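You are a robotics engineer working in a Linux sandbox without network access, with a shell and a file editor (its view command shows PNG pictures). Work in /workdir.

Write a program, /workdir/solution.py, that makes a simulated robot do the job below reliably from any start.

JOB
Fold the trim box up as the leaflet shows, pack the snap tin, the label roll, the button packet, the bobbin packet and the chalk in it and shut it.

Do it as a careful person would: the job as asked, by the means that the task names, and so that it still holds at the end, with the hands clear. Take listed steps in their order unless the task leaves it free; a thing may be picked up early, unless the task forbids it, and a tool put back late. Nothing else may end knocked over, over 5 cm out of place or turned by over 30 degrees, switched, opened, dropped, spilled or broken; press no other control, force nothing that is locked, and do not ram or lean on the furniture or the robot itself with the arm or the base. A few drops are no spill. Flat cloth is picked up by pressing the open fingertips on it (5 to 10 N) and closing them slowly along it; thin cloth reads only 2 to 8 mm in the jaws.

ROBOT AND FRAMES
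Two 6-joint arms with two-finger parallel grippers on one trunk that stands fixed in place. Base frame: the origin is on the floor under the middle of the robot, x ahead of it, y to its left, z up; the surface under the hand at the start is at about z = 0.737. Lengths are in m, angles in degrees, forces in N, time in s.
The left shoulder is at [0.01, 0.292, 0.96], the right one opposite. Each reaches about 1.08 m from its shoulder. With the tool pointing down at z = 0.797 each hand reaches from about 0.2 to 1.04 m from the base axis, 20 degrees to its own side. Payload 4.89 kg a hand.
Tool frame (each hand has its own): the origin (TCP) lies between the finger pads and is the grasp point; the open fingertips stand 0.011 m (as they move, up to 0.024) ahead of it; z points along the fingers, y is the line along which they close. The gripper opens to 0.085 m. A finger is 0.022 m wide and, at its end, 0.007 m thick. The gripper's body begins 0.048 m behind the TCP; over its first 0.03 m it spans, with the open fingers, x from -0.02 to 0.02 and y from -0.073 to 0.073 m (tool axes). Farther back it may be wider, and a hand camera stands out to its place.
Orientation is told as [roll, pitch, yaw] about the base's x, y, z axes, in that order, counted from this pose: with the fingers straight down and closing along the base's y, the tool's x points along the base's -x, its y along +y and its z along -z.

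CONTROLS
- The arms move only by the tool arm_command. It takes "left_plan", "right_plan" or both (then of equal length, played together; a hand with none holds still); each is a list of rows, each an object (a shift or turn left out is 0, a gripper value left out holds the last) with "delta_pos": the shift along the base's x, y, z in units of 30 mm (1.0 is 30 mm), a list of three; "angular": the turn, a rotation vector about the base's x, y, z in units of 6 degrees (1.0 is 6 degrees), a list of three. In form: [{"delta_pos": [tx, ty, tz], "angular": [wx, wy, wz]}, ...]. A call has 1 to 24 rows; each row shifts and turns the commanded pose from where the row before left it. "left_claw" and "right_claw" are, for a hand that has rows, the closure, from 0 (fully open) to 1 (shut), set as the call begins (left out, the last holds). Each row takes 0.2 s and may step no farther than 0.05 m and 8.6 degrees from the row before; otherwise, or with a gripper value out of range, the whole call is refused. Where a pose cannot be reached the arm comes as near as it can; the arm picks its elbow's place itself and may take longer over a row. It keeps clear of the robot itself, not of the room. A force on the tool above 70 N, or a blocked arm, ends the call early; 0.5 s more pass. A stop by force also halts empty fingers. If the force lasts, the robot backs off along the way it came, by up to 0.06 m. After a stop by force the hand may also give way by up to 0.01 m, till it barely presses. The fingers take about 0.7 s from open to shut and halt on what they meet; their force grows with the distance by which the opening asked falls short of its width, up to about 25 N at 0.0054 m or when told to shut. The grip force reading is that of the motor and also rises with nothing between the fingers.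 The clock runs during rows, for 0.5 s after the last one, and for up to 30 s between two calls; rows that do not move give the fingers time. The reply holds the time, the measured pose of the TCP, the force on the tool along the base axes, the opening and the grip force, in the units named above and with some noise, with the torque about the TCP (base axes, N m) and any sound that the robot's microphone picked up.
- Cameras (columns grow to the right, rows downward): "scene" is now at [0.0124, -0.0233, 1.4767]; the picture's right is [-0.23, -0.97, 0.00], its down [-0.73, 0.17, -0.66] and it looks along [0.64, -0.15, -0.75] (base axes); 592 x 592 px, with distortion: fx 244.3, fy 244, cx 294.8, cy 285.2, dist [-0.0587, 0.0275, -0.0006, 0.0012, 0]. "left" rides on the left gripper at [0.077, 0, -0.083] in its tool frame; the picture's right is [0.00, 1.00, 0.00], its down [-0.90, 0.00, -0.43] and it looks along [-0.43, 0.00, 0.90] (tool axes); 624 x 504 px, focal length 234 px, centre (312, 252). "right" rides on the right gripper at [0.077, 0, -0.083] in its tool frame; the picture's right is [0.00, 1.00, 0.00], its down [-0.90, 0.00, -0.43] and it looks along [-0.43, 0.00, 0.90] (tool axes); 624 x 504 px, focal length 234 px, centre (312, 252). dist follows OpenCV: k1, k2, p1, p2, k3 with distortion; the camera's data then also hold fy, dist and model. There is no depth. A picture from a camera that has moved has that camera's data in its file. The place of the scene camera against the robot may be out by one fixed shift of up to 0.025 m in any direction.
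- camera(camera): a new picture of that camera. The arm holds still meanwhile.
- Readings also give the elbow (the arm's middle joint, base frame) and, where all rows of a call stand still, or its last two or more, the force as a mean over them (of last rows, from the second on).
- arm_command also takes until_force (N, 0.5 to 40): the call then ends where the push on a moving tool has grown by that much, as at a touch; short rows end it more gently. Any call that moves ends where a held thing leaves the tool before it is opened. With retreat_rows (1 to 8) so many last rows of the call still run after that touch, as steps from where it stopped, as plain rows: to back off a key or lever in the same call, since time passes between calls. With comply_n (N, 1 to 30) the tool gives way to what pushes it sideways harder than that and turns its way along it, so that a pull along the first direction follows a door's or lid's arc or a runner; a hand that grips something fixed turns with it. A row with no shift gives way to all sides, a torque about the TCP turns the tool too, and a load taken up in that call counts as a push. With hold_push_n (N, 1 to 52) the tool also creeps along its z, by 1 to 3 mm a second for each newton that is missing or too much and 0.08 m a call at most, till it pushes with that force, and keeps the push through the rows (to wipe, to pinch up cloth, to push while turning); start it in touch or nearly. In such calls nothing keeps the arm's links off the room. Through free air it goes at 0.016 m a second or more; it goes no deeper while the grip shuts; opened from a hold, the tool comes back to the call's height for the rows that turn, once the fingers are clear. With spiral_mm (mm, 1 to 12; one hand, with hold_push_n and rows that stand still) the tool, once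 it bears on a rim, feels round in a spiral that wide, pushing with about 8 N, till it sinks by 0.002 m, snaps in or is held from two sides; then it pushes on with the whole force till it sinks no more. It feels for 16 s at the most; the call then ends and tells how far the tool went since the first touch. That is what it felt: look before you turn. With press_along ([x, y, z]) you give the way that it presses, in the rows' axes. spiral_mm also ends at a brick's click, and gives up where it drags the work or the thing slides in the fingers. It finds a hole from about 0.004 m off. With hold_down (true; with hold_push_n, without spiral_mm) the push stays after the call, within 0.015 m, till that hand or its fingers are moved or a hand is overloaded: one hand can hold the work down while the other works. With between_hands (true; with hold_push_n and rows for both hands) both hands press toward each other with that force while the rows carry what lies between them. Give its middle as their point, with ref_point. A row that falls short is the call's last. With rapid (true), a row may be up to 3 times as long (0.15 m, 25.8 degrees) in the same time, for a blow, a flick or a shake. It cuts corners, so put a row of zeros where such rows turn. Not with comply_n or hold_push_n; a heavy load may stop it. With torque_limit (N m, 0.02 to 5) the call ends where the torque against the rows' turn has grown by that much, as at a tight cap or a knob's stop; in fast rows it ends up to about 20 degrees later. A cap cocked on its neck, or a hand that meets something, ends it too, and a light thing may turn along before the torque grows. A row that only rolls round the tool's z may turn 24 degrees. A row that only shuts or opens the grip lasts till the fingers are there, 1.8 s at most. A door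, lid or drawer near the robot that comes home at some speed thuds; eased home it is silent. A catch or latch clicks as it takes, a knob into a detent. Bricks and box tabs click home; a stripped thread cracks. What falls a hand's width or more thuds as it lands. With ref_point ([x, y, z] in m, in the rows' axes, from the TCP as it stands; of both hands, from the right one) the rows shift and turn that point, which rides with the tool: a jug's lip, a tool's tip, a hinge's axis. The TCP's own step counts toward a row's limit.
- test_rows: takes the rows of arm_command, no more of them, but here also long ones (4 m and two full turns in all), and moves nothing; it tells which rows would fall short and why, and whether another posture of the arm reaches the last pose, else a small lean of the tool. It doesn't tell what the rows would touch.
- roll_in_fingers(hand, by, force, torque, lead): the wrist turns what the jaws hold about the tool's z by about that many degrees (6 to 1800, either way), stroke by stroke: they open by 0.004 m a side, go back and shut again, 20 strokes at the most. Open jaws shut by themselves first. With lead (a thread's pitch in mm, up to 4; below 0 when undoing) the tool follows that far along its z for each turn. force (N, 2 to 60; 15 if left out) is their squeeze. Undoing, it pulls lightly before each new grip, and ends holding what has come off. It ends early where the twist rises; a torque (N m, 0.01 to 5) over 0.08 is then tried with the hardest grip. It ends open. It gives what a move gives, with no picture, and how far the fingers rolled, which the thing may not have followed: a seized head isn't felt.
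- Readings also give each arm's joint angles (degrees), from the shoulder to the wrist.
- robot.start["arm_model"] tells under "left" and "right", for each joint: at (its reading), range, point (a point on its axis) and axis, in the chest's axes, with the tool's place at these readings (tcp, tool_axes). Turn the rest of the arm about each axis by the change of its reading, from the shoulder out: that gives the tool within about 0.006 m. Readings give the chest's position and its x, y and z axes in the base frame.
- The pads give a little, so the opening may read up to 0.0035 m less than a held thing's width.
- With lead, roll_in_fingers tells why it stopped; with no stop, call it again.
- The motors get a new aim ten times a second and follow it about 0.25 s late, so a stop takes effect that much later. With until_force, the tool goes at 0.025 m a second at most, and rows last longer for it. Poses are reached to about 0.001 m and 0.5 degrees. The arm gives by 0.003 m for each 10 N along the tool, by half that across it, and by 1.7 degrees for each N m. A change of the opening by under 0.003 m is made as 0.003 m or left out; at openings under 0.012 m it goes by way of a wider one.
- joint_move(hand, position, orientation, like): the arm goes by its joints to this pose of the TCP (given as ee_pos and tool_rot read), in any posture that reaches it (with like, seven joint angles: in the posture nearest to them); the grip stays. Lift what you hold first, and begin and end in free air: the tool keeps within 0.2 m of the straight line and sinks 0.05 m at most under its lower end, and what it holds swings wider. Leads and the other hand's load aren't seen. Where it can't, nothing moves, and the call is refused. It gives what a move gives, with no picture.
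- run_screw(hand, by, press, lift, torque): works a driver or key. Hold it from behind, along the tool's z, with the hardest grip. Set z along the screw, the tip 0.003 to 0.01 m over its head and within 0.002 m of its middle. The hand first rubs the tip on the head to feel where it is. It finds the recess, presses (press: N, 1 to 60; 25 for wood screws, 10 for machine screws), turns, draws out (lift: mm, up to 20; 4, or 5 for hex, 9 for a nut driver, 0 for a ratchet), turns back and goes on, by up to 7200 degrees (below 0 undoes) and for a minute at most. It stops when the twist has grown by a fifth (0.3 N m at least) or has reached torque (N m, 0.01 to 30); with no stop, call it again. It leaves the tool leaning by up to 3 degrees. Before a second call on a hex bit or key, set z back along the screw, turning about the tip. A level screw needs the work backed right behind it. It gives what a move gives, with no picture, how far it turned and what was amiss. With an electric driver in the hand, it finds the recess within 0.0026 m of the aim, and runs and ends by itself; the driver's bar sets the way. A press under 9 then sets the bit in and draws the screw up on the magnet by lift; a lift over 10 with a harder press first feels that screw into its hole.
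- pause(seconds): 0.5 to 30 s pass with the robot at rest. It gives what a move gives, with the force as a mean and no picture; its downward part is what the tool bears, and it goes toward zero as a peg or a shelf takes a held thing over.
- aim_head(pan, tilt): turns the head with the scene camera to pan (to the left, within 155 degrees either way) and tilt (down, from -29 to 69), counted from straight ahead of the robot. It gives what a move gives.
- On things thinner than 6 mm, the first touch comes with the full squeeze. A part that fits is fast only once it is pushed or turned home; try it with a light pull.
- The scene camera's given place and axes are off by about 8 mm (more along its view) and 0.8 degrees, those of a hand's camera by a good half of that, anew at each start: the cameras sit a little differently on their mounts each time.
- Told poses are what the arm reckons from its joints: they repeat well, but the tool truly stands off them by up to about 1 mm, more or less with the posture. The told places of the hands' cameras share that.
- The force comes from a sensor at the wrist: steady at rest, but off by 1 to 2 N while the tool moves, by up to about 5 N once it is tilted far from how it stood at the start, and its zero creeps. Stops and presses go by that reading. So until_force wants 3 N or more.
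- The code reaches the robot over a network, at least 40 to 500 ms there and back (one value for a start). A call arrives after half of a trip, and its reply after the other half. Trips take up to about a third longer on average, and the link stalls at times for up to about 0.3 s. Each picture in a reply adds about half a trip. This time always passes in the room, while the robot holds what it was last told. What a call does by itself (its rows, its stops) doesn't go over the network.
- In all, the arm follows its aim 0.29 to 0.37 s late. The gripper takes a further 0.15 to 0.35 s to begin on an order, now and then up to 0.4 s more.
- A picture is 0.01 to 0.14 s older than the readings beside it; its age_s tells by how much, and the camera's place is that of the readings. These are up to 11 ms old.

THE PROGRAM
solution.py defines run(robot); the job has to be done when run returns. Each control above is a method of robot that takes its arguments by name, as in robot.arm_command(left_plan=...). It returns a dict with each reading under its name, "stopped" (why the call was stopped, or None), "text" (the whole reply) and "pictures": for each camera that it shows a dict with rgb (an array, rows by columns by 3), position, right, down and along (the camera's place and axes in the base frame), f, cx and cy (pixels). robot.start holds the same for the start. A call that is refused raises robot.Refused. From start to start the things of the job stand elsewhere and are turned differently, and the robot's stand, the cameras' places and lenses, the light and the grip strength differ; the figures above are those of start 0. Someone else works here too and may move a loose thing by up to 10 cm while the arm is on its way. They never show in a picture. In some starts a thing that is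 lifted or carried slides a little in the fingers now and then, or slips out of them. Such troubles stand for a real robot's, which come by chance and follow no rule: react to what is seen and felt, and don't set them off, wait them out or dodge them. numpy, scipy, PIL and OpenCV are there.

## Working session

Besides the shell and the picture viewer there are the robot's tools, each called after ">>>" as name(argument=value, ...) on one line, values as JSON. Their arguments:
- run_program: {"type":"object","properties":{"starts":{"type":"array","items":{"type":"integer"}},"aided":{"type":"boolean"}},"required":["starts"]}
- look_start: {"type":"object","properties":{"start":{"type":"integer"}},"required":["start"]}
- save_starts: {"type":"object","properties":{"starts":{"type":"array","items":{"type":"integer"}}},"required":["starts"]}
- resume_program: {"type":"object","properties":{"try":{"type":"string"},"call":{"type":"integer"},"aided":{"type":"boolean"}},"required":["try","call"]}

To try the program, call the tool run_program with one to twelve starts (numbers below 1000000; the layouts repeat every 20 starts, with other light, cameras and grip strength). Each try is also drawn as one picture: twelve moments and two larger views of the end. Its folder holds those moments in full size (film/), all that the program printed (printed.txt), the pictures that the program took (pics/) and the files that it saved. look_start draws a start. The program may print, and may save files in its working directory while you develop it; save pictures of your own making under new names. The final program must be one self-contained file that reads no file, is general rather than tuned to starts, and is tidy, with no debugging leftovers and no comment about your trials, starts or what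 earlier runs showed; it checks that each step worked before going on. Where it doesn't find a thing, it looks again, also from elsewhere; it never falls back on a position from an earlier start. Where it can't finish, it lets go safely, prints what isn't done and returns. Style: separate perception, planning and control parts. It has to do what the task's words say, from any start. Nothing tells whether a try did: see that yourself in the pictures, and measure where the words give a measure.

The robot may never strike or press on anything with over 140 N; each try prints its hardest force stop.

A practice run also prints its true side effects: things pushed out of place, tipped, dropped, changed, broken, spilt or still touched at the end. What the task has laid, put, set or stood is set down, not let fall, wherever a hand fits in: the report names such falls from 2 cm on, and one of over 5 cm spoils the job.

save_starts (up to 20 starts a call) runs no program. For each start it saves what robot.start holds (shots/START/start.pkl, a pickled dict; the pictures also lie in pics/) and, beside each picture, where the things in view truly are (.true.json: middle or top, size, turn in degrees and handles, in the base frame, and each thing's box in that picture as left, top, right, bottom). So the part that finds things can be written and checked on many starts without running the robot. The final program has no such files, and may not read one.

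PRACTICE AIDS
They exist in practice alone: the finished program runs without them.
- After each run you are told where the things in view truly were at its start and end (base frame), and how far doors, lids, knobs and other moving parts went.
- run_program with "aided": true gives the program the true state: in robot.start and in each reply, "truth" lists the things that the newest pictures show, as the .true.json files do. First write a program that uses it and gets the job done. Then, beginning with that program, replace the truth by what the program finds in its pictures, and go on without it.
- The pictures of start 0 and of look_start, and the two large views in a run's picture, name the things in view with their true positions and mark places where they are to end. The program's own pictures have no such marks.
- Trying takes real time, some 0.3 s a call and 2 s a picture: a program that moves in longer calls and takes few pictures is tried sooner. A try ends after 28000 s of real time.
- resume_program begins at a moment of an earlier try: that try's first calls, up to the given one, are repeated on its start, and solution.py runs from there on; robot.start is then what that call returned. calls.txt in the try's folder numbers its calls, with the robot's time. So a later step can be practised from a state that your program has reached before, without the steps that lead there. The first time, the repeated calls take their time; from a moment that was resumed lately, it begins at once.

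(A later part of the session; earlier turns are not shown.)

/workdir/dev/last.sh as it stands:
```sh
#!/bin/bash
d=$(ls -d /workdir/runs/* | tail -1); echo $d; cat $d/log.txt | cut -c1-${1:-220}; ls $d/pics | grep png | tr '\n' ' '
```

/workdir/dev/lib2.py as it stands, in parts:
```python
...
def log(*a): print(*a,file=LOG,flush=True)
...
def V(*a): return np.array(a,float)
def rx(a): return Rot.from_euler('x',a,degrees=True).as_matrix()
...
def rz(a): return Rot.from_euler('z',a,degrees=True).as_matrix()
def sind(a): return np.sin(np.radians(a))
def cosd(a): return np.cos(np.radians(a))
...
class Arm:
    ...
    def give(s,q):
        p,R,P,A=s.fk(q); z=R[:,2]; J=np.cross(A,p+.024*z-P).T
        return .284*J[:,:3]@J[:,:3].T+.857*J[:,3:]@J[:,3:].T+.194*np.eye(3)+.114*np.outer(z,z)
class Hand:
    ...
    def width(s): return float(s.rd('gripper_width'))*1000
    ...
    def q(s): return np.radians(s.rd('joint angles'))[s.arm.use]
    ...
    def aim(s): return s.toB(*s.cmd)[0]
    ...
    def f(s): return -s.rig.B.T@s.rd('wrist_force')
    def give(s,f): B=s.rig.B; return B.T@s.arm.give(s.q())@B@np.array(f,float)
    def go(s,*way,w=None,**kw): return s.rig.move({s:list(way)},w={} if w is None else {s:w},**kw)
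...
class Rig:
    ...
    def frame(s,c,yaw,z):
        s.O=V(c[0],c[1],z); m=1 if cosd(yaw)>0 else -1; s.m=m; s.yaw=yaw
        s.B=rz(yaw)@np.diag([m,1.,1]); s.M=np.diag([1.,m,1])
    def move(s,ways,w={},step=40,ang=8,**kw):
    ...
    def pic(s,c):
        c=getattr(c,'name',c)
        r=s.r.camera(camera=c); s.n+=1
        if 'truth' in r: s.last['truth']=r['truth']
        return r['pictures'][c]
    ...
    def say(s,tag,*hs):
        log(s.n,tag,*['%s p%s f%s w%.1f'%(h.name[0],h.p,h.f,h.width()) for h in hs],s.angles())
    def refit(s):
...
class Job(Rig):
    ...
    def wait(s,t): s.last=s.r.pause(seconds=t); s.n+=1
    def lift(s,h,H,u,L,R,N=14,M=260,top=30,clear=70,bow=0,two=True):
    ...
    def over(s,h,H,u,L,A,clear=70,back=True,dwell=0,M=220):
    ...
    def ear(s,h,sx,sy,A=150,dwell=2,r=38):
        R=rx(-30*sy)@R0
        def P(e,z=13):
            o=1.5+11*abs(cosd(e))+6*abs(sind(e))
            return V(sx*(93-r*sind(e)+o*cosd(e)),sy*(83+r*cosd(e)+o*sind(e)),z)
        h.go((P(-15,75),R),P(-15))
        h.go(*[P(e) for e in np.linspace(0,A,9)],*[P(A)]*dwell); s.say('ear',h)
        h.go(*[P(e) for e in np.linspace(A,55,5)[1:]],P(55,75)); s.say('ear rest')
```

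```bash
cd /workdir && dev/last.sh 170; tail -3 runs/026_start19/calls.txt | cut -c1-100
```

```text
/workdir/runs/026_start19
frame 625.1 -129.7 -1.85 z 749.8
4 hold l p[ 0.1 44.4  7.6] f[ -2.2   0.7 -42.3] w0.0  box[-0.  -0.4  1.2] y-2 t0
frame 625.3 -130.1 -1.73 z 749.8
8 edge 47.4 r p[-96.5 -30.6   2.5] f[ 7.7 -1.   0.5] w85.1  box[-0.3  0.   1.2] y-2 t0
9 edge 47.1 r p[-96.2 -30.5   2.4] f[10.7  0.4  0.3] w85.6  ls=0.6 box[-0.3  0.   1.2] y-2 t0
10 stage1 r p[-85.2 -30.5  27.4] f[ 0.  -0.2  0.2] w85.1  ls=2.6 box[0.7 0.1 1.2] y-2 t0
12 edge 46.6 r p[-95.7 -29.9   2.7] f[ 8.4 -0.8 -0.3] w85.1  ls=3.1 box[0.7 0.1 1.2] y-2 t0
13 edge 46.2 r p[-95.3 -30.    2.6] f[10.3 -0.8  0.5] w85.1  ls=3.5 box[0.7 0.1 1.2] y-2 t0
14 stage1 r p[-87.7 -30.1  25.8] f[10.   2.2  0.2] w85.6  ls=33.1 box[0.7 0.1 1.2] y-1 t0
15 stage2 r p[-78.4 -29.5  33.4] f[ 4.2 -0.6  2.4] w85.1  ls=50.6 box[0.7 0.1 1.2] y-1 t0
16 over r p[-15.9 -29.3  25.5] f[  8.2   1.1 -17.4] w85.6  ls=144.2 lbe=-18.7 lfe=-18.7 box[0.7 0.1 1.2] y-1 t0
17 held r p[-14.5 -29.3  21.9] f[ 3.6 -0.1 -8.6] w85.6  ls=151 lbe=-46 lfe=-46.1 box[0.7 0.1 1.2] y-1 t0
18 rest  ls=89.5 lfe=-22.7 lbe=-22.7 box[0.7 0.1 1.2] y-1 t0
frame 626.3 -129.7 -1.39 z 749.8
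21 edge 47.2 r p[ 96.3 -30.1   2. ] f[-10.2   0.1  -3.7] w85.6  ls=89.5 lbe=-22.7 box[-0.3 -0.3  1.2] y-1 t0
22 stage1 r p[ 88.8 -30.3  24.4] f[-13.    2.5  -0.8] w85.6  rs=27.7 ls=89.5 lbe=-22.7 box[-1.3 -0.3  1.2] y-2 t0
23 stage2 r p[ 79.9 -29.4  32.8] f[-5.8  0.1  0.9] w85.1  rs=47.4 ls=89.5 lbe=-22.7 box[-1.3 -0.3  1.2] y-2 t0
24 over r p[ 27.3 -29.6  36.6] f[-3.   0.4 -3.4] w85.1  rs=121.5 ls=89.5 lbe=-22.7 box[-1.3 -0.3  1.2] y-2 t0
25 rest  rs=60.5 ls=89.5 lbe=-22.7 box[-1.3 -0.3  1.2] y-2 t0
27 a r p[ 65.2 -29.4  27.3] f[ -1.9   1.9 -10.7] w0.0  rs=139.2 rfe=-7.7 rbe=-7.7 ls=89.5 lbe=-22.7 box[-1.3 -0.3  1.2] y-2 t0
28 a r p[ 62.6 -29.7  24. ] f[ -2.5  -0.5 -15.6] w0.0  rs=144.3 rfe=-20.1 rbe=-20 ls=89.5 lbe=-22.7 box[-1.3 -0.3  1.2] y-2 t0
29 held r p[ 61.3 -29.4  22. ] f[ -0.5  -0.2 -12.4] w0.0  rs=147.8 rfe=-32.9 rbe=-32.9 ls=89.5 lbe=-22.7 box[-1.3 -0.3  1.2] y-2 t0
31 rest r p[112.2 -29.9  80.2] f[ 0.  -0.5  0.9] w0.0  rs=87.7 ls=89.5 rbe=-15.1 lbe=-22.7 rfe=-15.1 box[-1.3 -0.3  1.2] y-2 t0
frame 624.7 -129.6 -1.69 z 749.8
000_left.png 000_right.png 000_scene.png 001_scene.png 006_right.png 041_right.png 30 76.9 s arm_command
31 77.0 s camera
32 78.4 s arm_command
```

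```bash
cd /workdir && sed -i 's/h.go((P(-15,75),R),P(-15))/h.go((P(-38,75),R),P(-38))/; s/np.linspace(0,A,9)/np.linspace(-20,A,10)/' dev/lib2.py && cat > dev/e12.py <<'EOF'
def run(robot):
    b=Job(robot); b.frame((625,-130),-2,749.4); b.pic('right'); b.refit(); F,K=b.F,b.K
    RF=rz(90)@R0
    for sg in (1,-1): b.ear(F,sg,-1,A=150,dwell=2)
    F.go((V(0,-150,100),R0)); b.pic(F); b.refit()
    b.lift(F,(0,-86.5),(0,1),99.5,R0,N=9,top=28,clear=40,bow=.36,two=False)
    F.go(V(0,-205,60),(V(0,-205,30),RF),V(0,-205,1.2),w=0,ang=8); b.say('ready',F)
    def C(th,ps,r,lap=0,f=(0,0)):
        return V(0,-86.5-48*cosd(th)-r*cosd(ps)-1.5*sind(ps)-11,max(1.2,1.5+48*sind(th)+r*sind(ps)-1.5*cosd(ps)-lap))+F.give((0,*f))
    F.go(C(1,3,51.5,5,(7,0)),C(1,3,51.5,5,(7,0)),C(7,18,51.5,4,(8,0)),C(12,32,51.5,4,(11,-2)),C(10,50,51,4,(9,-3)),step=6); b.say('A1',F)
    F.go(C(6,70,50,4,(6,-3)),C(4,90,43,0,(6,-3)),step=8); b.say('A2',F)
    for th,ps in ((35,105),(60,125),(75,145),(80,160),(82,170),(82,180)):
        F.go(C(th,ps,42,0,(3*sind(ps),3*cosd(ps))),step=8); b.say('B %d %d'%(th,ps),F)
    b.pic(F)
    y=F.aim[1]
    for dy,z in ((2,46),(4,42),(5,36),(4,28),(0,18)):
        F.go(V(0,y+dy,z),step=5); b.say('down',F)
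        if F.f[2]<-45: return
    b.pic(F)
    for y in (-62,-66,-69,-72):
        F.go(V(0,y,16),step=5); b.say('in',F); log(b.last['text'][-300:] if 'click' in b.last['text'] else '')
    b.pic(F)
    F.go(V(0,-58,16)); b.say('off',F); b.pic(F)
EOF
cat dev/lib2.py dev/e12.py > solution.py
```

```text
(no output)
```

>>> resume_program(try="runs/026_start19", call=32, aided=true)

```text
start 19: the program ran to its end; ended at 123 s after 23 calls; force stops 0; side effects: kit box is still touched; picture: runs/027_start19/film.png
truly, at the start (base frame, m): trim box middle [0.625, -0.13, 0.751], turned -2.0 degrees; snap tin middle [0.608, -0.37, 0.759], turned 141.0 degrees; trim box inside top [0.625, -0.128, 0.753], turned -2.0 degrees; label roll middle [0.634, 0.273, 0.76], turned 129.0 degrees; button packet middle [0.475, -0.363, 0.76], turned -119.0 degrees; bobbin packet middle [0.776, -0.394, 0.76], turned 1.0 degrees; chalk middle [0.928, 0.217, 0.758], turned -156.0 degrees; trim box left lid wing middle [0.527, 0.093, 0.751], turned to 0.0 degrees (shut 90.0, open 0.0); trim box lid middle [0.632, 0.086, 0.751], turned to 0.0 degrees (shut 90.0, open 0.0); trim box lid flap middle [0.635, 0.187, 0.751], turned to 0.0 degrees (shut 90.0, open 0.0); trim box left back ear middle [0.513, -0.016, 0.751], turned to 0.0 degrees (shut 90.0, open 0.0); trim box back wall middle [0.629, -0.019, 0.751], turned to -0.0 degrees (shut 90.0, open 0.0); trim box right lid wing middle [0.738, 0.086, 0.751], turned to 0.0 degrees (shut 90.0, open 0.0); trim box left front ear middle [0.506, -0.239, 0.751], turned to -0.0 degrees (shut 90.0, open 0.0); trim box inner wall middle [0.62, -0.295, 0.751], turned to 0.0 degrees (shut 90.0, open 0.0); trim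 box wall top middle [0.621, -0.268, 0.751], turned to -0.0 degrees (shut 90.0, open 0.0)
truly, at the end (base frame, m): trim box middle [0.625, -0.129, 0.751], turned -2.0 degrees; snap tin middle [0.608, -0.37, 0.759], turned 141.0 degrees; trim box inside top [0.625, -0.128, 0.753], turned -2.0 degrees; label roll middle [0.634, 0.273, 0.76], turned 129.0 degrees; button packet middle [0.475, -0.363, 0.76], turned -119.0 degrees; bobbin packet middle [0.776, -0.394, 0.76], turned 1.0 degrees; chalk middle [0.928, 0.217, 0.758], turned -156.0 degrees; trim box wall top middle [0.62, -0.267, 0.752], turned to -0.3 degrees (shut 90.0, open 0.0); trim box inner wall middle [0.62, -0.294, 0.752], turned to -0.3 degrees (shut 90.0, open 0.0); trim box front wall middle [0.621, -0.24, 0.751], turned to 0.5 degrees (shut 90.0, open 0.0); trim box back wall middle [0.629, -0.018, 0.751], turned to 0.1 degrees (shut 90.0, open 0.0); trim box left front ear middle [0.557, -0.217, 0.777], turned to 76.4 degrees (shut 90.0, open 0.0); trim box right front ear middle [0.688, -0.221, 0.778], turned to 77.6 degrees (shut 90.0, open 0.0); trim box left side middle [0.532, -0.126, 0.775], turned to 86.4 degrees (shut 90.0, open 0.0); trim box right side middle [0.719, -0.132, 0.775], turned to 83.6 degrees (shut 90.0, open 0.0); trim box right back ear middle [0.73, -0.023, 0.774], turned to -15.1 degrees (shut 90.0, open 0.0)
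truly, parts that move: trim box left lid wing turns from 90 (shut) to 0 (open) degrees: 0 at the start, 0 to 0 on the way, 0 at the end; trim box lid turns from 90 (shut) to 0 (open) degrees: 0 at the start, 0 to 0 on the way, -0 at the end; trim box lid flap turns from 90 (shut) to 0 (open) degrees: 0 at the start, 0 to 0 on the way, 0 at the end; trim box left back ear turns from 90 (shut) to 0 (open) degrees: 0 at the start, -46 to 0 on the way, -22.7 at the end; trim box back wall turns from 90 (shut) to 0 (open) degrees: -0 at the start, -0 to 0.1 on the way, 0.1 at the end; trim box right lid wing turns from 90 (shut) to 0 (open) degrees: 0 at the start, 0 to 0 on the way, 0 at the end; trim box left front ear turns from 90 (shut) to 0 (open) degrees: -0 at the start, -46.1 to 147.5 on the way, 76.4 at the end; trim box inner wall turns from 90 (shut) to 0 (open) degrees: 0 at the start, -0.5 to 0 on the way, -0.3 at the end
```

```bash
cd /workdir && dev/last.sh 150
```

```text
/workdir/runs/027_start19
frame 624.7 -129.6 -1.69 z 749.4
3 ear r p[ 62.6 -57.1  12.8] f[ 1.4  0.4 -2. ] w0.0  rfe=149.5 rs=84.8 ls=89.5 lbe=-22.7 rbe=-15.1 box[ 0.3 -0.4  1.6] y-2 t0
4 ear rest  rfe=77.6 ls=89.5 rs=83.6 lbe=-22.7 rbe=-15.1 box[ 0.3 -0.4  1.6] y-2 t0
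6 ear r p[-60.6 -58.1  13.2] f[ 0.2  0.8 -1.4] w0.0  lfe=147.5 ls=87.3 rs=83.6 rbe=-15.1 lbe=-22.7 box[ 0.3 -0.4  1.6] y-2 t0
7 ear rest  lfe=76.4 ls=86.4 rs=83.6 rbe=-15.1 lbe=-22.7 box[ 0.3 -0.4  1.6] y-2 t0
frame 624.6 -129.6 -1.61 z 749.4
12 edge 100.1 r p[   0.7 -144.2    2.3] f[-0.8 11.9 -1.1] w85.6  lfe=76.4 rfe=77.6 ls=86.4 rs=83.6 rbe=-15.1 box[ 0.4 -0.4  1.6] y-2 t0
13 stage1 r p[   0.1 -128.2   47.8] f[ 0.  -0.2  0.2] w85.1  fw=0.8 iw=-0.5 lfe=76.4 rfe=77.6 ls=86.4 rs=83.6 rbe=-15.1 box[0.4 0.6 1.6] y-2 t0
15 edge 100.1 r p[   0.4 -144.2    2.5] f[ 0.3  7.1 -3. ] w85.6  iw=-0.5 fw=0.8 lfe=76.4 rfe=77.6 ls=86.4 rs=83.6 rbe=-15.1 box[0.4 0.6 1.6] y-2 t0
16 stage1 r p[   0.3 -128.4   47.2] f[ 0.1 -0.2  0.3] w85.1  fw=0.5 lfe=76.4 rfe=77.6 ls=86.4 rs=83.6 rbe=-15.1 box[0.4 0.6 1.6] y-2 t0
18 edge 99.8 r p[   0.3 -143.9    2.4] f[-0.4  6.8 -3.5] w85.6  fw=0.5 lfe=76.4 rfe=77.6 ls=86.4 rs=83.6 rbe=-15.1 box[0.4 0.6 1.6] y-2 t0
19 stage1 r p[   0.  -128.6   47.7] f[ 0.3 -0.1  0.2] w85.1  wt=-0.5 fw=0.7 iw=-0.5 lfe=76.4 rfe=77.6 ls=86.4 rs=83.6 rbe=-15.1 box[0.4 0.6 1.6] y-2 t
21 edge 100.1 r p[   0.5 -144.2    2.5] f[ 0.1  5.7 -3.1] w85.6  wt=-0.5 iw=-0.5 fw=0.7 lfe=76.4 rfe=77.6 ls=86.4 rs=83.6 rbe=-15.1 box[0.4 0.6 1.6] y
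22 stage1 r p[  -0.3 -129.1   47.4] f[ 0.1 -0.4  0.2] w85.1  fw=0.5 lfe=76.4 rfe=77.6 ls=86.4 rs=83.6 rbe=-15.1 box[0.4 0.6 1.6] y-2 t0
044_right.png 055_right.png 
```

```bash
cd /workdir && cat runs/027_start19/calls.txt | sed -n '30,48p' | tr '\n' ';'; cat > dev/e13.py <<'EOF'
def run(robot):
    b=Job(robot); b.frame((625,-130),-2,749.4); b.pic('right'); b.refit(); F,K=b.F,b.K
    h=F; H=V(0,-86.5,0); u=Y; L=99.5
    for tilt,N,bow in ((3.5,9,.36),(3.5,15,.36),(12,12,.36)):
        R=Rot.from_rotvec(tilt*np.cross(u,Z),degrees=True).as_matrix()@R0
        o=-42.5*R[:,1]*np.sign(R[:,1]@u)
        P=lambda d,z:H-u*d+Z*z-o
        h.go((P(L+5,40),R),P(L+5,6),w=85); f0=h.f
        zz=7*sind(tilt)-.4
        h.go(P(L+5,zz),P(L+5,zz)+h.give(-6*Z),step=6); z0=(h.p+o)[2]
        e=L
        def A(a,n,t=None,lap=0):
            t=min(a/15,1)*2 if t is None else t
            r=L*cosd(bow*a)
            return P(e-L+r*cosd(a),z0+max(0,r*sind(a)-lap))+h.give((n*cosd(a)+t*sind(a))*u+(t*cosd(a)-n*sind(a))*Z)
        def rep(tag):
            T=b.T(); an=np.cumsum([T['trim box '+n]['now'] for n in('front wall','wall top','inner wall')])
            E=H+1.5*Z+sum(l*V(0,-cosd(a),sind(a)) for l,a in zip((48,7,44.5),an))
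            d=V(0,-cosd(an[2]),sind(an[2])); n=V(0,sind(an[2]),cosd(an[2])); q=h.p+o-E; f=h.f-f0
            log(tag,an,'along %.2f up %.2f N %.1f t %.1f w %.1f'%(q@d,q@n,-f@d,f@n,h.width()))
        h.go(P(e+4,z0),A(0,0,-2),A(0,N,-2),step=5); e=(H-h.p-o)@u; rep('edge')
        h.go(A(0,N,-2)); rep('edge')
        for a in (1,2,4,6,9,12,15,18):
            h.go(*[A(a,N)]*2); rep(a)
            if np.linalg.norm(h.f-f0)<2: break
            if a==9: b.wait(4); rep('wait')
        h.go(P(e+5,(h.p+o)[2]))
EOF
cat dev/lib2.py dev/e13.py > solution.py
```

```text
30 76.9 s arm_command;31 77.0 s camera;32 78.4 s arm_command;33 78.5 s camera;34 82.2 s arm_command;35 85.3 s arm_command;36 87.3 s arm_command;37 89.4 s arm_command;38 92.5 s arm_command;39 94.5 s arm_command;40 96.0 s arm_command;41 96.1 s camera;42 97.7 s arm_command;43 98.8 s arm_command;44 100.2 s arm_command;45 103.7 s arm_command;46 104.8 s arm_command;47 106.2 s arm_command;48 109.8 s arm_command;
```

>>> resume_program(try="runs/027_start19", call=41, aided=true)

```text
start 19: the program ran to its end; ended at 155 s after 43 calls; force stops 0; side effects: kit box is still touched; picture: runs/028_start19/film.png
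truly, at the start (base frame, m): trim box middle [0.625, -0.13, 0.751], turned -2.0 degrees; snap tin middle [0.608, -0.37, 0.759], turned 141.0 degrees; trim box inside top [0.625, -0.128, 0.753], turned -2.0 degrees; label roll middle [0.634, 0.273, 0.76], turned 129.0 degrees; button packet middle [0.475, -0.363, 0.76], turned -119.0 degrees; bobbin packet middle [0.776, -0.394, 0.76], turned 1.0 degrees; chalk middle [0.928, 0.217, 0.758], turned -156.0 degrees; trim box left lid wing middle [0.527, 0.093, 0.751], turned to 0.0 degrees (shut 90.0, open 0.0); trim box lid middle [0.632, 0.086, 0.751], turned to 0.0 degrees (shut 90.0, open 0.0); trim box lid flap middle [0.635, 0.187, 0.751], turned to 0.0 degrees (shut 90.0, open 0.0); trim box left back ear middle [0.513, -0.016, 0.751], turned to 0.0 degrees (shut 90.0, open 0.0); trim box back wall middle [0.629, -0.019, 0.751], turned to -0.0 degrees (shut 90.0, open 0.0); trim box right lid wing middle [0.738, 0.086, 0.751], turned to 0.0 degrees (shut 90.0, open 0.0); trim box left front ear middle [0.506, -0.239, 0.751], turned to -0.0 degrees (shut 90.0, open 0.0); trim box inner wall middle [0.62, -0.295, 0.751], turned to 0.0 degrees (shut 90.0, open 0.0); trim box wall top middle [0.621, -0.268, 0.751], turned to -0.0 degrees (shut 90.0, open 0.0)
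truly, at the end (base frame, m): trim box middle [0.625, -0.128, 0.751], turned -2.0 degrees; snap tin middle [0.608, -0.37, 0.759], turned 141.0 degrees; trim box inside top [0.625, -0.126, 0.753], turned -2.0 degrees; label roll middle [0.634, 0.273, 0.76], turned 129.0 degrees; button packet middle [0.475, -0.363, 0.76], turned -119.0 degrees; chalk middle [0.928, 0.217, 0.758], turned -156.0 degrees; trim box inner wall middle [0.619, -0.293, 0.752], turned to -0.1 degrees (shut 90.0, open 0.0); trim box wall top middle [0.62, -0.266, 0.751], turned to -0.2 degrees (shut 90.0, open 0.0); trim box back wall middle [0.629, -0.017, 0.751], turned to 0.0 degrees (shut 90.0, open 0.0); trim box front wall middle [0.621, -0.238, 0.751], turned to 0.4 degrees (shut 90.0, open 0.0); trim box left front ear middle [0.557, -0.215, 0.777], turned to 76.4 degrees (shut 90.0, open 0.0); trim box right front ear middle [0.688, -0.219, 0.778], turned to 77.6 degrees (shut 90.0, open 0.0); trim box left side middle [0.532, -0.124, 0.775], turned to 86.3 degrees (shut 90.0, open 0.0); trim box right side middle [0.719, -0.131, 0.775], turned to 83.6 degrees (shut 90.0, open 0.0); trim box right back ear middle [0.73, -0.022, 0.774], turned to -15.1 degrees (shut 90.0, open 0.0); trim box left back ear middle [0.526, -0.016, 0.774], turned to -22.7 degrees (shut 90.0, open 0.0)
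truly, parts that move: trim box left lid wing turns from 90 (shut) to 0 (open) degrees: 0 at the start, 0 to 0 on the way, 0 at the end; trim box lid turns from 90 (shut) to 0 (open) degrees: 0 at the start, 0 to 0 on the way, -0 at the end; trim box lid flap turns from 90 (shut) to 0 (open) degrees: 0 at the start, 0 to 0 on the way, 0 at the end; trim box left back ear turns from 90 (shut) to 0 (open) degrees: 0 at the start, -22.7 to 0 on the way, -22.7 at the end; trim box back wall turns from 90 (shut) to 0 (open) degrees: -0 at the start, -0 to -0 on the way, 0 at the end; trim box right lid wing turns from 90 (shut) to 0 (open) degrees: 0 at the start, 0 to 0 on the way, 0 at the end; trim box left front ear turns from 90 (shut) to 0 (open) degrees: -0 at the start, -22.7 to 147.5 on the way, 76.4 at the end; trim box inner wall turns from 90 (shut) to 0 (open) degrees: 0 at the start, -0.1 to 11.1 on the way, -0.1 at the end
```

```bash
cd /workdir && dev/last.sh 150
```

```text
/workdir/runs/028_start19
frame 624.6 -129.6 -1.61 z 749.4
edge [-0. -0.  0.] along 0.77 up -1.90 N 12.1 t -3.4 w 85.6
edge [-0. -0.  0.] along 0.66 up -1.80 N 9.9 t -2.2 w 85.6
1 [0.4 0.6 0.8] along 0.60 up -1.63 N 9.8 t 0.2 w 85.6
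2 [0.9 1.7 2.3] along 0.41 up -1.36 N 9.7 t 0.6 w 85.6
4 [1.9 4.  5.9] along 0.25 up -1.38 N 9.1 t 1.2 w 85.6
6 [2.8 6.  8.9] along 0.02 up -1.48 N 8.5 t 0.6 w 85.6
9 [ 4.2  8.7 12.8] along -0.33 up -1.59 N 7.5 t 1.5 w 85.6
wait [ 4.2  8.7 12.8] along -0.43 up -1.57 N 7.4 t 1.1 w 85.6
12 [ 6.3 12.  17.1] along -0.63 up -1.06 N 6.3 t 1.5 w 85.6
15 [ 7.3 15.3 22.7] along -0.65 up -1.04 N 7.5 t 2.0 w 85.6
18 [ 9.4 18.3 26.4] along -0.71 up -0.90 N 6.2 t 2.8 w 85.6
edge [0.1 0.  0. ] along -0.18 up -1.98 N 15.0 t -3.9 w 85.6
edge [0.1 0.  0. ] along -0.28 up -2.08 N 15.4 t -3.8 w 85.6
1 [0.1 0.7 1.3] along -0.27 up -1.87 N 15.3 t 0.2 w 85.6
2 [0.1 1.5 2.9] along -0.87 up -1.87 N 15.0 t 0.8 w 85.6
4 [0.1 3.7 7.3] along -1.06 up -1.46 N 14.2 t 1.7 w 85.6
6 [ 0.7  5.9 10.9] along -1.51 up -1.56 N 12.2 t 1.8 w 85.6
9 [ 1.5  9.  16.3] along -1.63 up -1.13 N 12.2 t 2.0 w 85.6
wait [ 1.5  9.  16.3] along -1.82 up -1.07 N 11.6 t 1.9 w 85.6
12 [ 3.7 11.7 19.4] along -1.88 up -0.92 N 11.3 t 2.6 w 85.6
15 [ 5.2 15.2 24.7] along -1.92 up -0.52 N 10.3 t 2.5 w 85.6
18 [ 6.4 18.1 29.2] along -1.85 up -0.15 N 8.6 t 3.2 w 85.6
edge [ 0.1 -0.1 -0.2] along -1.57 up -0.85 N 8.4 t -2.0 w 85.6
edge [ 0.1 -0.1 -0.2] along -1.73 up -0.96 N 13.1 t -1.6 w 85.6
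1 [0.1 1.  1.9] along -1.85 up -0.96 N 13.2 t 0.6 w 85.6
2 [0.1 1.8 3.5] along -2.01 up -0.74 N 13.3 t 0.7 w 85.6
4 [0.6 4.  7.3] along -2.18 up -0.71 N 12.6 t 1.3 w 85.6
6 [ 1.   5.7 10.3] along -2.29 up -0.32 N 11.9 t 1.6 w 85.6
9 [ 2.8  9.  15. ] along -2.53 up 0.17 N 10.6 t 1.9 w 85.6
wait [ 2.8  9.1 15.1] along -2.61 up 0.20 N 10.5 t 2.1 w 85.6
12 [ 3.8 11.7 19.2] along -2.28 up 0.82 N 10.4 t 2.4 w 85.6
15 [ 5.6 14.9 23.8] along -2.46 up 1.11 N 9.5 t 2.9 w 85.6
18 [ 7.2 17.7 27.7] along -2.31 up 1.70 N 9.2 t 3.1 w 85.6
057_right.png 058_right.png 
```

```bash
cd /workdir
cat >> dev/lib2.py <<'EOF'
    def prise(s,h,H,u,L,R,N=13,top=33,clear=70,M=260,two=True):
        H=V(*H,0);u=V(*u,0)
        R=Rot.from_rotvec(3.5*np.cross(u,Z),degrees=True).as_matrix()@R
        o=-42.5*R[:,1]*np.sign(R[:,1]@u); s.o=o
        P=lambda d,z:H-u*d+Z*z-o
        h.go((P(L+5,clear),R),P(L+5,6),w=85); f0=h.f
        h.go(P(L+5,0),P(L+5,0)+h.give(-5*Z),step=6); z0=(h.p+o)[2]
        def A(a,n,t=None,lap=0):
            t=min(a/18,1)*M/L if t is None else t
            return P(e-L+L*cosd(a),z0+max(0,L*sind(a)-lap))+h.give((n*cosd(a)+t*sind(a))*u+(t*cosd(a)-n*sind(a))*Z)
        for k in range(4):
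            e=L
            h.go(P(e+4,z0),A(0,0,-2),A(0,N,-2),A(0,N,-2),step=5); e=(H-h.p-o)@u; s.say('edge %.1f'%e,h)
            n=N; a0=0; rec=[]
            for a in np.degrees(np.arcsin(np.r_[0,1.5,4,np.linspace(8,L*sind(top),5)]/L)):
                f=h.f-f0; rad=f@(cosd(a0)*u-sind(a0)*Z); rec.append((rad,f@(sind(a0)*u+cosd(a0)*Z)))
                if np.linalg.norm(f)<2.5: break
                n+=np.clip(.8*(N-rad),-3,5)
                h.go(A((a+a0)/2,n,None if a else -2),A(a,n,None if a else -2)); a0=a
            log('  ',np.array(rec).T.round().tolist()); s.say('stage1',h)
            good=np.linalg.norm(h.f-f0)>M/L*.7
            back=[P(e+4,(h.p+o)[2]-5),P(e+4,z0+2)]
            if good and not two: h.go(back[0]); return True
            if good:
                h.go(*back,A(10,0,0,7),*[A(a,N*n,lap=7) for a,n in ((11,.4),(20,.4),(30,.3),(40,.1),(50,0)) if L*sind(a)<45]); s.say('stage2',h)
                return True
            h.go(*back)
        raise SystemExit
EOF
cat > dev/e12.py <<'EOF'
def run(robot):
    b=Job(robot); b.frame((625,-130),-2,749.4); b.pic('right'); b.refit(); F,K=b.F,b.K
    RF=rz(90)@R0
    b.prise(F,(0,-134.5),(0,1),51.5,R0,N=13,top=42,clear=40,two=False)
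    F.go(V(0,-205,60),(V(0,-205,30),RF),V(0,-205,2),w=0,ang=8); b.say('ready',F); b.refit()
    def C(th,ps,r,lap=0,f=(0,0)):
        return V(0,-86.5-48*cosd(th)-r*cosd(ps)-1.5*sind(ps)-11,max(1.2,1.5+48*sind(th)+r*sind(ps)-1.5*cosd(ps)-lap))+F.give((0,*f))
    F.go(C(1,10,51.5,7,(4,0)),C(4,22,51.5,7,(6,0)),C(6,35,51.5,7,(8,-1)),C(6,50,51,7,(8,-3)),step=6); b.say('A1',F)
    F.go(C(6,70,50,7,(6,-3)),C(4,90,43,0,(6,-3)),step=8); b.say('A2',F)
    for th,ps in ((35,105),(60,125),(75,145),(80,160),(82,170),(82,180)):
        F.go(C(th,ps,42,0,(3*sind(ps),3*cosd(ps))),step=8); b.say('B %d %d'%(th,ps),F)
    b.pic(F)
    y=F.aim[1]
    for dy,z in ((2,46),(4,42),(5,36),(4,28),(0,18)):
        F.go(V(0,y+dy,z),step=5); b.say('down',F)
        if F.f[2]<-45: return
    b.pic(F)
    for y in (-62,-66,-69,-72):
        F.go(V(0,y,16),step=5); b.say('in',F); log(b.last['text'][-300:] if 'click' in b.last['text'] else '')
    b.pic(F)
    F.go(V(0,-58,16)); b.say('off',F); b.pic(F)
EOF
cat dev/lib2.py dev/e12.py > solution.py
```

```text
(no output)
```

>>> resume_program(try="runs/027_start19", call=41, aided=true)

```text
start 19: the program ran to its end; ended at 138 s after 36 calls; force stops 0; side effects: kit box is still touched; kit box inner is still touched; picture: runs/029_start19/film.png
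truly, at the start (base frame, m): trim box middle [0.625, -0.13, 0.751], turned -2.0 degrees; snap tin middle [0.608, -0.37, 0.759], turned 141.0 degrees; trim box inside top [0.625, -0.128, 0.753], turned -2.0 degrees; label roll middle [0.634, 0.273, 0.76], turned 129.0 degrees; button packet middle [0.475, -0.363, 0.76], turned -119.0 degrees; bobbin packet middle [0.776, -0.394, 0.76], turned 1.0 degrees; chalk middle [0.928, 0.217, 0.758], turned -156.0 degrees; trim box left lid wing middle [0.527, 0.093, 0.751], turned to 0.0 degrees (shut 90.0, open 0.0); trim box lid middle [0.632, 0.086, 0.751], turned to 0.0 degrees (shut 90.0, open 0.0); trim box lid flap middle [0.635, 0.187, 0.751], turned to 0.0 degrees (shut 90.0, open 0.0); trim box left back ear middle [0.513, -0.016, 0.751], turned to 0.0 degrees (shut 90.0, open 0.0); trim box back wall middle [0.629, -0.019, 0.751], turned to -0.0 degrees (shut 90.0, open 0.0); trim box right lid wing middle [0.738, 0.086, 0.751], turned to 0.0 degrees (shut 90.0, open 0.0); trim box left front ear middle [0.506, -0.239, 0.751], turned to -0.0 degrees (shut 90.0, open 0.0); trim box inner wall middle [0.62, -0.295, 0.751], turned to 0.0 degrees (shut 90.0, open 0.0); trim box wall top middle [0.621, -0.268, 0.751], turned to -0.0 degrees (shut 90.0, open 0.0)
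truly, at the end (base frame, m): trim box middle [0.625, -0.133, 0.751], turned -2.0 degrees; snap tin middle [0.608, -0.371, 0.759], turned 141.0 degrees; trim box inside top [0.625, -0.132, 0.753], turned -2.0 degrees; label roll middle [0.634, 0.273, 0.76], turned 129.0 degrees; button packet middle [0.475, -0.363, 0.76], turned -119.0 degrees; bobbin packet middle [0.776, -0.394, 0.76], turned 1.0 degrees; chalk middle [0.928, 0.217, 0.758], turned -156.0 degrees; trim box inner wall middle [0.622, -0.204, 0.777], turned to 60.4 degrees (shut 90.0, open 0.0); trim box wall top middle [0.622, -0.217, 0.799], turned to 96.8 degrees (shut 90.0, open 0.0); trim box front wall middle [0.622, -0.22, 0.775], turned to 88.7 degrees (shut 90.0, open 0.0); trim box back wall middle [0.628, -0.023, 0.751], turned to 0.1 degrees (shut 90.0, open 0.0); trim box left front ear middle [0.56, -0.215, 0.775], turned to 89.5 degrees (shut 90.0, open 0.0); trim box left side middle [0.533, -0.13, 0.775], turned to 90.3 degrees (shut 90.0, open 0.0); trim box right side middle [0.716, -0.136, 0.775], turned to 90.5 degrees (shut 90.0, open 0.0); trim box right back ear middle [0.727, -0.027, 0.775], turned to -15.1 degrees (shut 90.0, open 0.0); trim box left back ear middle [0.526, -0.022, 0.775], turned to -22.7 degrees (shut 90.0, open 0.0)
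truly, parts that move: trim box left lid wing turns from 90 (shut) to 0 (open) degrees: 0 at the start, 0 to 0 on the way, 0 at the end; trim box lid turns from 90 (shut) to 0 (open) degrees: 0 at the start, 0 to 0 on the way, 0 at the end; trim box lid flap turns from 90 (shut) to 0 (open) degrees: 0 at the start, 0 to 0 on the way, 0 at the end; trim box left back ear turns from 90 (shut) to 0 (open) degrees: 0 at the start, -22.7 to 0 on the way, -22.7 at the end; trim box back wall turns from 90 (shut) to 0 (open) degrees: -0 at the start, -0 to 0.1 on the way, 0.1 at the end; trim box right lid wing turns from 90 (shut) to 0 (open) degrees: 0 at the start, 0 to 0 on the way, 0 at the end; trim box left front ear turns from 90 (shut) to 0 (open) degrees: -0 at the start, -0 to 91.7 on the way, 89.5 at the end; trim box inner wall turns from 90 (shut) to 0 (open) degrees: 0 at the start, 0 to 62.8 on the way, 60.4 at the end
```

```bash
cd /workdir && dev/last.sh 250 | sed 's/ .be=[-0-9.]*//g'
```

```text
/workdir/runs/029_start19
frame 624.6 -129.6 -1.61 z 749.4
4 edge 51.9 r p[   0.4 -144.     2.2] f[-0.1 14.4 -3.2] w85.6  lfe=76.4 rfe=77.6 ls=86.4 rs=83.6 box[ 0.4 -0.4  1.6] y-2 t0
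   [[15.0, 13.0, 13.0, 12.0, 12.0, 12.0, 12.0, 13.0], [-3.0, -2.0, 1.0, 1.0, 2.0, 2.0, 4.0, 4.0]]
12 stage1 r p[   0.2 -129.9   36.4] f[-1.4 11.  -4.8] w85.6  iw=17.1 wt=26.1 lfe=76.4 rfe=77.6 ls=86.4 rs=83.6 box[0.4 0.6 1.6] y-2 t0
14 ready r p[  -0.5 -205.4    1.8] f[-0.4 -0.6  0. ] w0.0  iw=2.8 wt=7.9 ls=86.4 rs=83.6 lfe=76.4 box[0.4 0.6 1.6] y-2 t0
frame 625.0 -128.8 -1.93 z 749.4
15 A1 r p[   0.2 -180.    38. ] f[-0.2  7.  -2.9] w0.0  iw=16.8 wt=30.1 fw=5.1 ls=86.4 rs=83.6 lfe=76.4 box[ 0.  -0.2  1.6] y-2 t0
16 A2 r p[   0.  -146.7   47. ] f[ 0.2  3.3 -1.2] w0.0  iw=16.7 wt=66.1 fw=9.5 lfe=76.4 rfe=77.6 ls=86.4 rs=83.6 box[ 0.  -0.2  1.6] y-2 t0
17 B 35 105 r p[  -0.8 -127.4   69.9] f[-0.3  2.2  0.9] w0.0  iw=12.3 wt=61.1 fw=33.6 lfe=77.6 rfe=77.6 ls=84.5 rs=83.6 box[ 0.  -0.2  1.6] y-2 t0
18 B 60 125 r p[ -0.7 -99.   78.4] f[-0.4  1.7 -0.7] w0.0  iw=12.2 wt=59.8 fw=56.2 lfe=82.1 rfe=81.6 ls=81.5 rs=80.9 box[ 0.  -0.2  1.6] y-2 t0
19 B 75 145 r p[ -0.9 -76.6  72.9] f[-1.1  1.6 -1.2] w0.0  iw=12.6 wt=64.3 fw=71.1 lfe=85.7 rfe=85.5 ls=81.5 rs=80.9 box[ 0.  -0.2  1.6] y-2 t0
20 B 80 160 r p[ -0.9 -67.1  64.9] f[-2.   0.8 -3.6] w0.0  iw=15.4 wt=70 fw=76.5 lfe=89.4 rfe=90.2 ls=81.9 rs=81.6 box[ 0.  -0.2  1.6] y-2 t0
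21 B 82 170 r p[ -1.1 -63.1  59. ] f[ 0.5 -0.1 -4.4] w0.0  iw=16.2 wt=75.6 fw=78.9 lfe=91.7 rfe=92.9 ls=84.6 rs=84.4 box[ 0.  -0.2  1.6] y-2 t0
22 B 82 180 r p[ -0.9 -62.5  51.5] f[ 0.4 -0.3 -5.7] w0.0  iw=15.9 wt=86 fw=78.2 lfe=88.7 rfe=90.4 ls=88 rs=88 box[ 0.  -0.2  1.6] y-2 t0
24 down r p[ -1.  -61.5  49.2] f[ 1.   0.6 -7.4] w0.0  iw=14.4 wt=91.6 fw=79.5 lfe=89.1 rfe=90.7 ls=89.8 rs=89.9 box[ 0.  -0.2  1.6] y-2 t0
25 down r p[ -0.8 -60.4  48.5] f[  3.    4.7 -15.4] w0.0  iw=14.8 wt=92.1 fw=79.9 lfe=89.3 rfe=90.8 ls=89.9 rs=90.1 box[ 0.  -0.2  1.6] y-2 t0
26 down r p[ -0.3 -59.   46.6] f[  3.7   2.8 -21.3] w0.0  iw=29.2 wt=85.2 fw=81.1 lfe=90.3 rfe=91.3 ls=90.1 rs=90.4 box[ 0.  -0.2  1.6] y-2 t0
27 down r p[ -0.4 -57.3  30.2] f[-0.5 -3.5 -4.4] w0.0  wt=96.7 iw=53.8 fw=88.5 lfe=89.5 rfe=89.5 ls=90.3 rs=90.5 box[ 0.  -0.2  1.6] y-2 t0
28 down r p[  0.5 -58.3  24. ] f[ -1.1 -10.8 -12.4] w0.0  iw=60.9 wt=97.7 fw=88.7 lfe=89.5 rfe=89.5 ls=90.3 rs=90.5 box[ 0.  -0.2  1.6] y-2 t0
30 in r p[  0.2 -57.7  22.6] f[ -0.3 -11.1 -12.4] w0.0  iw=61.1 wt=97.6 fw=88.7 lfe=89.5 rfe=89.5 ls=90.3 rs=90.5 box[ 0.  -0.2  1.6] y-2 t0

31 in r p[  0.2 -58.7  22.2] f[  0.7 -21.5 -11.6] w0.0  iw=61.4 wt=97.4 fw=88.7 lfe=89.5 rfe=89.5 ls=90.3 rs=90.5 box[ 0.  -0.2  1.6] y-2 t0

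32 in r p[  0.  -60.6  22.6] f[  0.6 -24.5 -11.6] w0.0  iw=62 wt=96.9 fw=88.7 lfe=89.5 rfe=89.5 ls=90.3 rs=90.5 box[ 0.1 -2.2  1.6] y-2 t0

33 in r p[  0.2 -62.8  22.9] f[  0.2 -27.9 -13.6] w0.0  iw=62.7 wt=96.4 fw=88.7 rfe=89.5 lfe=89.5 ls=90.3 rs=90.5 box[ 0.1 -4.2  1.6] y-2 t0

35 off r p[ -0.4 -58.2  16.7] f[ 0.7 -2.1 -1.8] w0.0  iw=60.4 wt=96.8 fw=88.7 lfe=89.5 rfe=89.5 ls=90.3 rs=90.5 box[ 0.1 -4.2  1.6] y-2 t0
058_right.png 059_right.png 085_right.png 092_right.png 098_right.png 100_right.png 
```

```bash
cd /workdir && cat dev/mont.py; tail -14 runs/029_start19/calls.txt | tr '\n' ';'; ls runs/029_start19/film; cat > dev/e14.py <<'EOF'
def run(robot):
    b=Job(robot); b.frame((625,-130),-2,749.4); b.pic('right'); b.refit(); F,K=b.F,b.K
    RF=rz(90)@R0
    b.say('start',F,K)
    def D(a,r,f=0,up=0): return V(0,-80.5+r*sind(a)+1.5*cosd(a)+11,49-r*cosd(a)+1.5*sind(a))+F.give(V(0,-f,up))
    F.go(D(32,28),D(30,41),D(25,41,4),step=5); b.say('slid',F)
    for a,f in ((24,10),(24,15),(23,20),(22,25),(18,25),(12,25),(6,20),(0,20)):
        F.go(D(a,41,f,2),step=3); b.say('in',F)
    log(b.last['text'])
    b.pic(F)
    F.go(V(0,-50,14)); b.say('off',F); b.pic(F)
EOF
cat dev/lib2.py dev/e14.py > solution.py
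```

```text
import sys,glob,os
from PIL import Image,ImageDraw
d=sorted(glob.glob('/workdir/runs/*'))[-1]
a=sys.argv[1:]
if a and a[0].startswith('r'): d=glob.glob('/workdir/runs/%03d*'%int(a[0][1:]))[0]; a=a[1:]
fs=sorted(glob.glob(d+'/pics/*.png'),key=lambda f:int(os.path.basename(f).split('_')[0]))
fs=[f for f in fs if not os.path.basename(f).startswith('000')]
if len(a)==1 and a[0].startswith('-'): fs=fs[int(a[0]):]
elif a: fs=[f for f in fs if str(int(os.path.basename(f).split('_')[0])) in a]
c=min(3,len(fs)) if len(fs)!=4 else 2; w,h=520,420
W=Image.new('RGB',(w*c,h*((len(fs)+c-1)//c)))
for i,f in enumerate(fs):
    im=Image.open(f)
    if 'scene' in f: im=im.crop((190,215,420,400))
    im=im.resize((w,h),Image.LANCZOS); ImageDraw.Draw(im).text((3,3),os.path.basename(f),fill=(255,255,0)); W.paste(im,(i%c*w,i//c*h))
W.save('/workdir/pics/m.png')
64 126.9 s camera;65 127.8 s arm_command;66 128.8 s arm_command;67 129.9 s arm_command;68 131.1 s arm_command;69 132.4 s arm_command;70 132.5 s camera;71 133.5 s arm_command;72 134.4 s arm_command;73 135.3 s arm_command;74 136.3 s arm_command;75 136.4 s camera;76 137.3 s arm_command;77 137.5 s camera;00_96s.png
01_102s.png
02_102s.png
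03_107s.png
04_114s.png
05_114s.png
06_121s.png
07_121s.png
08_128s.png
09_135s.png
10_135s.png
11_138s.png
```

>>> resume_program(try="runs/029_start19", call=68, aided=true)

```text
start 19: the program ran to its end; ended at 142 s after 13 calls; force stops 0; side effects: kit box is still touched; kit box inner is still touched; picture: runs/030_start19/film.png
truly, at the start (base frame, m): trim box middle [0.625, -0.13, 0.751], turned -2.0 degrees; snap tin middle [0.608, -0.37, 0.759], turned 141.0 degrees; trim box inside top [0.625, -0.128, 0.753], turned -2.0 degrees; label roll middle [0.634, 0.273, 0.76], turned 129.0 degrees; button packet middle [0.475, -0.363, 0.76], turned -119.0 degrees; bobbin packet middle [0.776, -0.394, 0.76], turned 1.0 degrees; chalk middle [0.928, 0.217, 0.758], turned -156.0 degrees; trim box left lid wing middle [0.527, 0.093, 0.751], turned to 0.0 degrees (shut 90.0, open 0.0); trim box lid middle [0.632, 0.086, 0.751], turned to 0.0 degrees (shut 90.0, open 0.0); trim box lid flap middle [0.635, 0.187, 0.751], turned to 0.0 degrees (shut 90.0, open 0.0); trim box left back ear middle [0.513, -0.016, 0.751], turned to 0.0 degrees (shut 90.0, open 0.0); trim box back wall middle [0.629, -0.019, 0.751], turned to -0.0 degrees (shut 90.0, open 0.0); trim box right lid wing middle [0.738, 0.086, 0.751], turned to 0.0 degrees (shut 90.0, open 0.0); trim box left front ear middle [0.506, -0.239, 0.751], turned to -0.0 degrees (shut 90.0, open 0.0); trim box inner wall middle [0.62, -0.295, 0.751], turned to 0.0 degrees (shut 90.0, open 0.0); trim box wall top middle [0.621, -0.268, 0.751], turned to -0.0 degrees (shut 90.0, open 0.0)
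truly, at the end (base frame, m): trim box middle [0.625, -0.135, 0.751], turned -2.0 degrees; snap tin middle [0.608, -0.371, 0.759], turned 141.0 degrees; trim box inside top [0.625, -0.133, 0.753], turned -2.0 degrees; label roll middle [0.634, 0.273, 0.76], turned 129.0 degrees; button packet middle [0.475, -0.363, 0.76], turned -119.0 degrees; bobbin packet middle [0.776, -0.394, 0.76], turned 1.0 degrees; chalk middle [0.928, 0.217, 0.758], turned -156.0 degrees; trim box inner wall middle [0.623, -0.205, 0.782], turned to 77.0 degrees (shut 90.0, open 0.0); trim box wall top middle [0.622, -0.221, 0.8], turned to 71.9 degrees (shut 90.0, open 0.0); trim box front wall middle [0.622, -0.223, 0.775], turned to 86.8 degrees (shut 90.0, open 0.0); trim box back wall middle [0.628, -0.024, 0.751], turned to 0.1 degrees (shut 90.0, open 0.0); trim box left front ear middle [0.56, -0.216, 0.775], turned to 89.4 degrees (shut 90.0, open 0.0); trim box left side middle [0.533, -0.132, 0.775], turned to 90.2 degrees (shut 90.0, open 0.0); trim box right side middle [0.716, -0.138, 0.775], turned to 90.3 degrees (shut 90.0, open 0.0); trim box right back ear middle [0.726, -0.029, 0.775], turned to -15.1 degrees (shut 90.0, open 0.0); trim box left back ear middle [0.526, -0.024, 0.775], turned to -22.7 degrees (shut 90.0, open 0.0)
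truly, parts that move: trim box left lid wing turns from 90 (shut) to 0 (open) degrees: 0 at the start, 0 to 0 on the way, 0 at the end; trim box lid turns from 90 (shut) to 0 (open) degrees: 0 at the start, 0 to 0 on the way, 0 at the end; trim box lid flap turns from 90 (shut) to 0 (open) degrees: 0 at the start, 0 to 0 on the way, 0 at the end; trim box left back ear turns from 90 (shut) to 0 (open) degrees: 0 at the start, -22.7 to 0 on the way, -22.7 at the end; trim box back wall turns from 90 (shut) to 0 (open) degrees: -0 at the start, -0 to 0.1 on the way, 0.1 at the end; trim box right lid wing turns from 90 (shut) to 0 (open) degrees: 0 at the start, 0 to 0 on the way, 0 at the end; trim box left front ear turns from 90 (shut) to 0 (open) degrees: -0 at the start, -0 to 91.7 on the way, 89.4 at the end; trim box inner wall turns from 90 (shut) to 0 (open) degrees: 0 at the start, 0 to 90.6 on the way, 77 at the end
```

```bash
cd /workdir && dev/last.sh 250 | sed 's/ .be=[-0-9.]*//g'
```

```text
/workdir/runs/030_start19
frame 625.0 -128.8 -1.93 z 749.4
1 start r p[ -0.5 -57.1  30.4] f[-0.5 -3.5 -4.4] w0.0 l p[-0.3 45.   7.9] f[  0.1  -4.4 -43.4] w0.0  wt=96.7 iw=53.7 fw=88.5 lfe=89.5 rfe=89.5 ls=90.3 rs=90.5 box[ 0.  -0.2  1.6] y-2 t0
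2 slid r p[ -0.2 -52.7  11.6] f[ 0.4 -3.8 -3. ] w0.0  iw=61 wt=97.5 fw=88.7 lfe=89.5 rfe=89.5 ls=90.3 rs=90.5 box[ 0.  -0.2  1.6] y-2 t0
3 in r p[ -0.2 -53.   11.5] f[ 0.3 -9.3 -3.3] w0.0  iw=61.5 wt=97.2 fw=88.7 lfe=89.5 rfe=89.5 ls=90.3 rs=90.5 box[ 0.  -0.2  1.6] y-2 t0
4 in r p[  0.2 -53.5  11.6] f[ -0.3 -12.5  -2.9] w0.0  iw=61.9 wt=96.9 fw=88.7 lfe=89.5 rfe=89.5 ls=90.3 rs=90.5 box[ 0.  -0.2  1.6] y-2 t0
5 in r p[ -0.  -54.6  12. ] f[  1.3 -16.   -3.6] w0.0  iw=62.6 wt=96.5 fw=88.7 rfe=89.5 lfe=89.5 rs=90.5 ls=90.3 box[ 0.  -1.2  1.6] y-2 t0
6 in r p[  0.3 -55.9  12.2] f[  1.8 -19.6  -5.1] w0.0  iw=63.2 wt=96 fw=88.7 rfe=89.5 lfe=89.5 rs=90.5 ls=90.3 box[ 0.1 -2.2  1.6] y-2 t0
7 in r p[  0.5 -57.3  12.1] f[  1.3 -23.5  -7.4] w0.0  iw=64.2 wt=95.4 fw=88.7 rfe=89.5 lfe=89.5 rs=90.5 ls=90.3 box[ 0.1 -3.2  1.6] y-2 t0
8 in r p[  0.4 -59.4  12.3] f[ -0.8 -27.7  -8.9] w0.0  iw=66.5 wt=93.8 fw=88.7 rfe=89.5 lfe=89.5 rs=90.4 ls=90.3 box[ 0.2 -5.2  1.6] y-2 t0
9 in r p[  0.4 -63.   12.5] f[  2.2 -26.6 -12.6] w0.0  iw=78 wt=85.9 fw=88.6 rfe=89.5 lfe=89.5 ls=90.3 rs=90.4 box[ 0.2 -6.2  1.6] y-2 t0
10 in r p[  0.4 -66.4  12.4] f[  0.5 -29.  -14. ] w0.0  iw=90.2 wt=78.1 fw=88.7 rfe=89.5 lfe=89.5 ls=90.2 rs=90.4 box[ 0.2 -6.2  1.6] y-2 t0
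time_s: 141.1
left_ee_pos: [0.626, -0.0761, 0.7777]
left_tool_rot: [1.4, -31.8, -92.8]
left_wrist_force: [2.4, -10.2, 41.7]
left_wrist_torque: [-0.47, 0.02, 0.0]
left_gripper_width: 0.0
left_gripper_force: 26.2
left_joint angles: [21.6, 46.1, 0.0, 92.5, 151.3, 60.6, -67.4]
left_elbow: [0.3419, 0.301, 1.2549]
right_ee_pos: [0.623, -0.1958, 0.786]
right_tool_rot: [-0.3, -1.5, 88.7]
right_wrist_force: [0.5, 29.0, 14.0]
right_wrist_torque: [0.41, 0.01, 0.01]
right_gripper_width: 0.0
right_gripper_force: 25.5
right_joint angles: [8.3, 32.3, 0.0, 106.0, 138.8, 88.5, -80.4]
right_elbow: [0.2838, -0.38, 1.3192]
right joints allow a turn about the tool's z of: [250.0, -90.0]
chest position: [-0.0011, 0.0005, 0.96]
chest axes: [[1.0, 0.0, 0.0011], [0.0, 1.0, -0.0006], [-0.0011, 0.0006, 1.0]]
head pan, tilt: [-4.5, 42.2]
12 off r p[ -0.6 -51.5  11.6] f[-0.2 -2.6  0.4] w0.0  iw=77.2 wt=71.8 fw=86.8 lfe=89.4 rfe=89.4 ls=90.2 rs=90.3 box[ 0.2 -6.2  1.6] y-2 t0
092_right.png 103_right.png 105_right.png 
```

```bash
cd /workdir
cat > dev/e14.py <<'EOF'
def run(robot):
    b=Job(robot); b.frame((625,-130),-2,749.4); b.pic('right'); b.refit(); F,K=b.F,b.K
    RF=rz(90)@R0; RT=rx(-7)@RF
    b.say('start',F,K)
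    def D(a,z,f=0,up=0): return V(0,-80.5+38*sind(a)+1.5*cosd(a)+11,z)+F.give(V(0,-f,up))
    F.go(V(0,-52,24),(V(0,-49,12),RT),D(24,12,4),step=5); b.say('slid',F)
    k0=K.aim
    for a,z,f in ((23,12.5,12),(21,13.5,20),(17,15,22),(12,16,22),(6,17,20),(2,17,18),(0,16,18),(0,13,25)):
        b.move({F:[D(a,z,f,2)],K:[k0+K.give(V(0,f*.7,0))]},step=3); b.say('in',F,K)
    b.pic(F)
    b.move({F:[V(0,-50,14)],K:[k0]},step=8); b.say('off',F); b.pic(F)
EOF
cat dev/lib2.py dev/e14.py > solution.py
```

```text
(no output)
```

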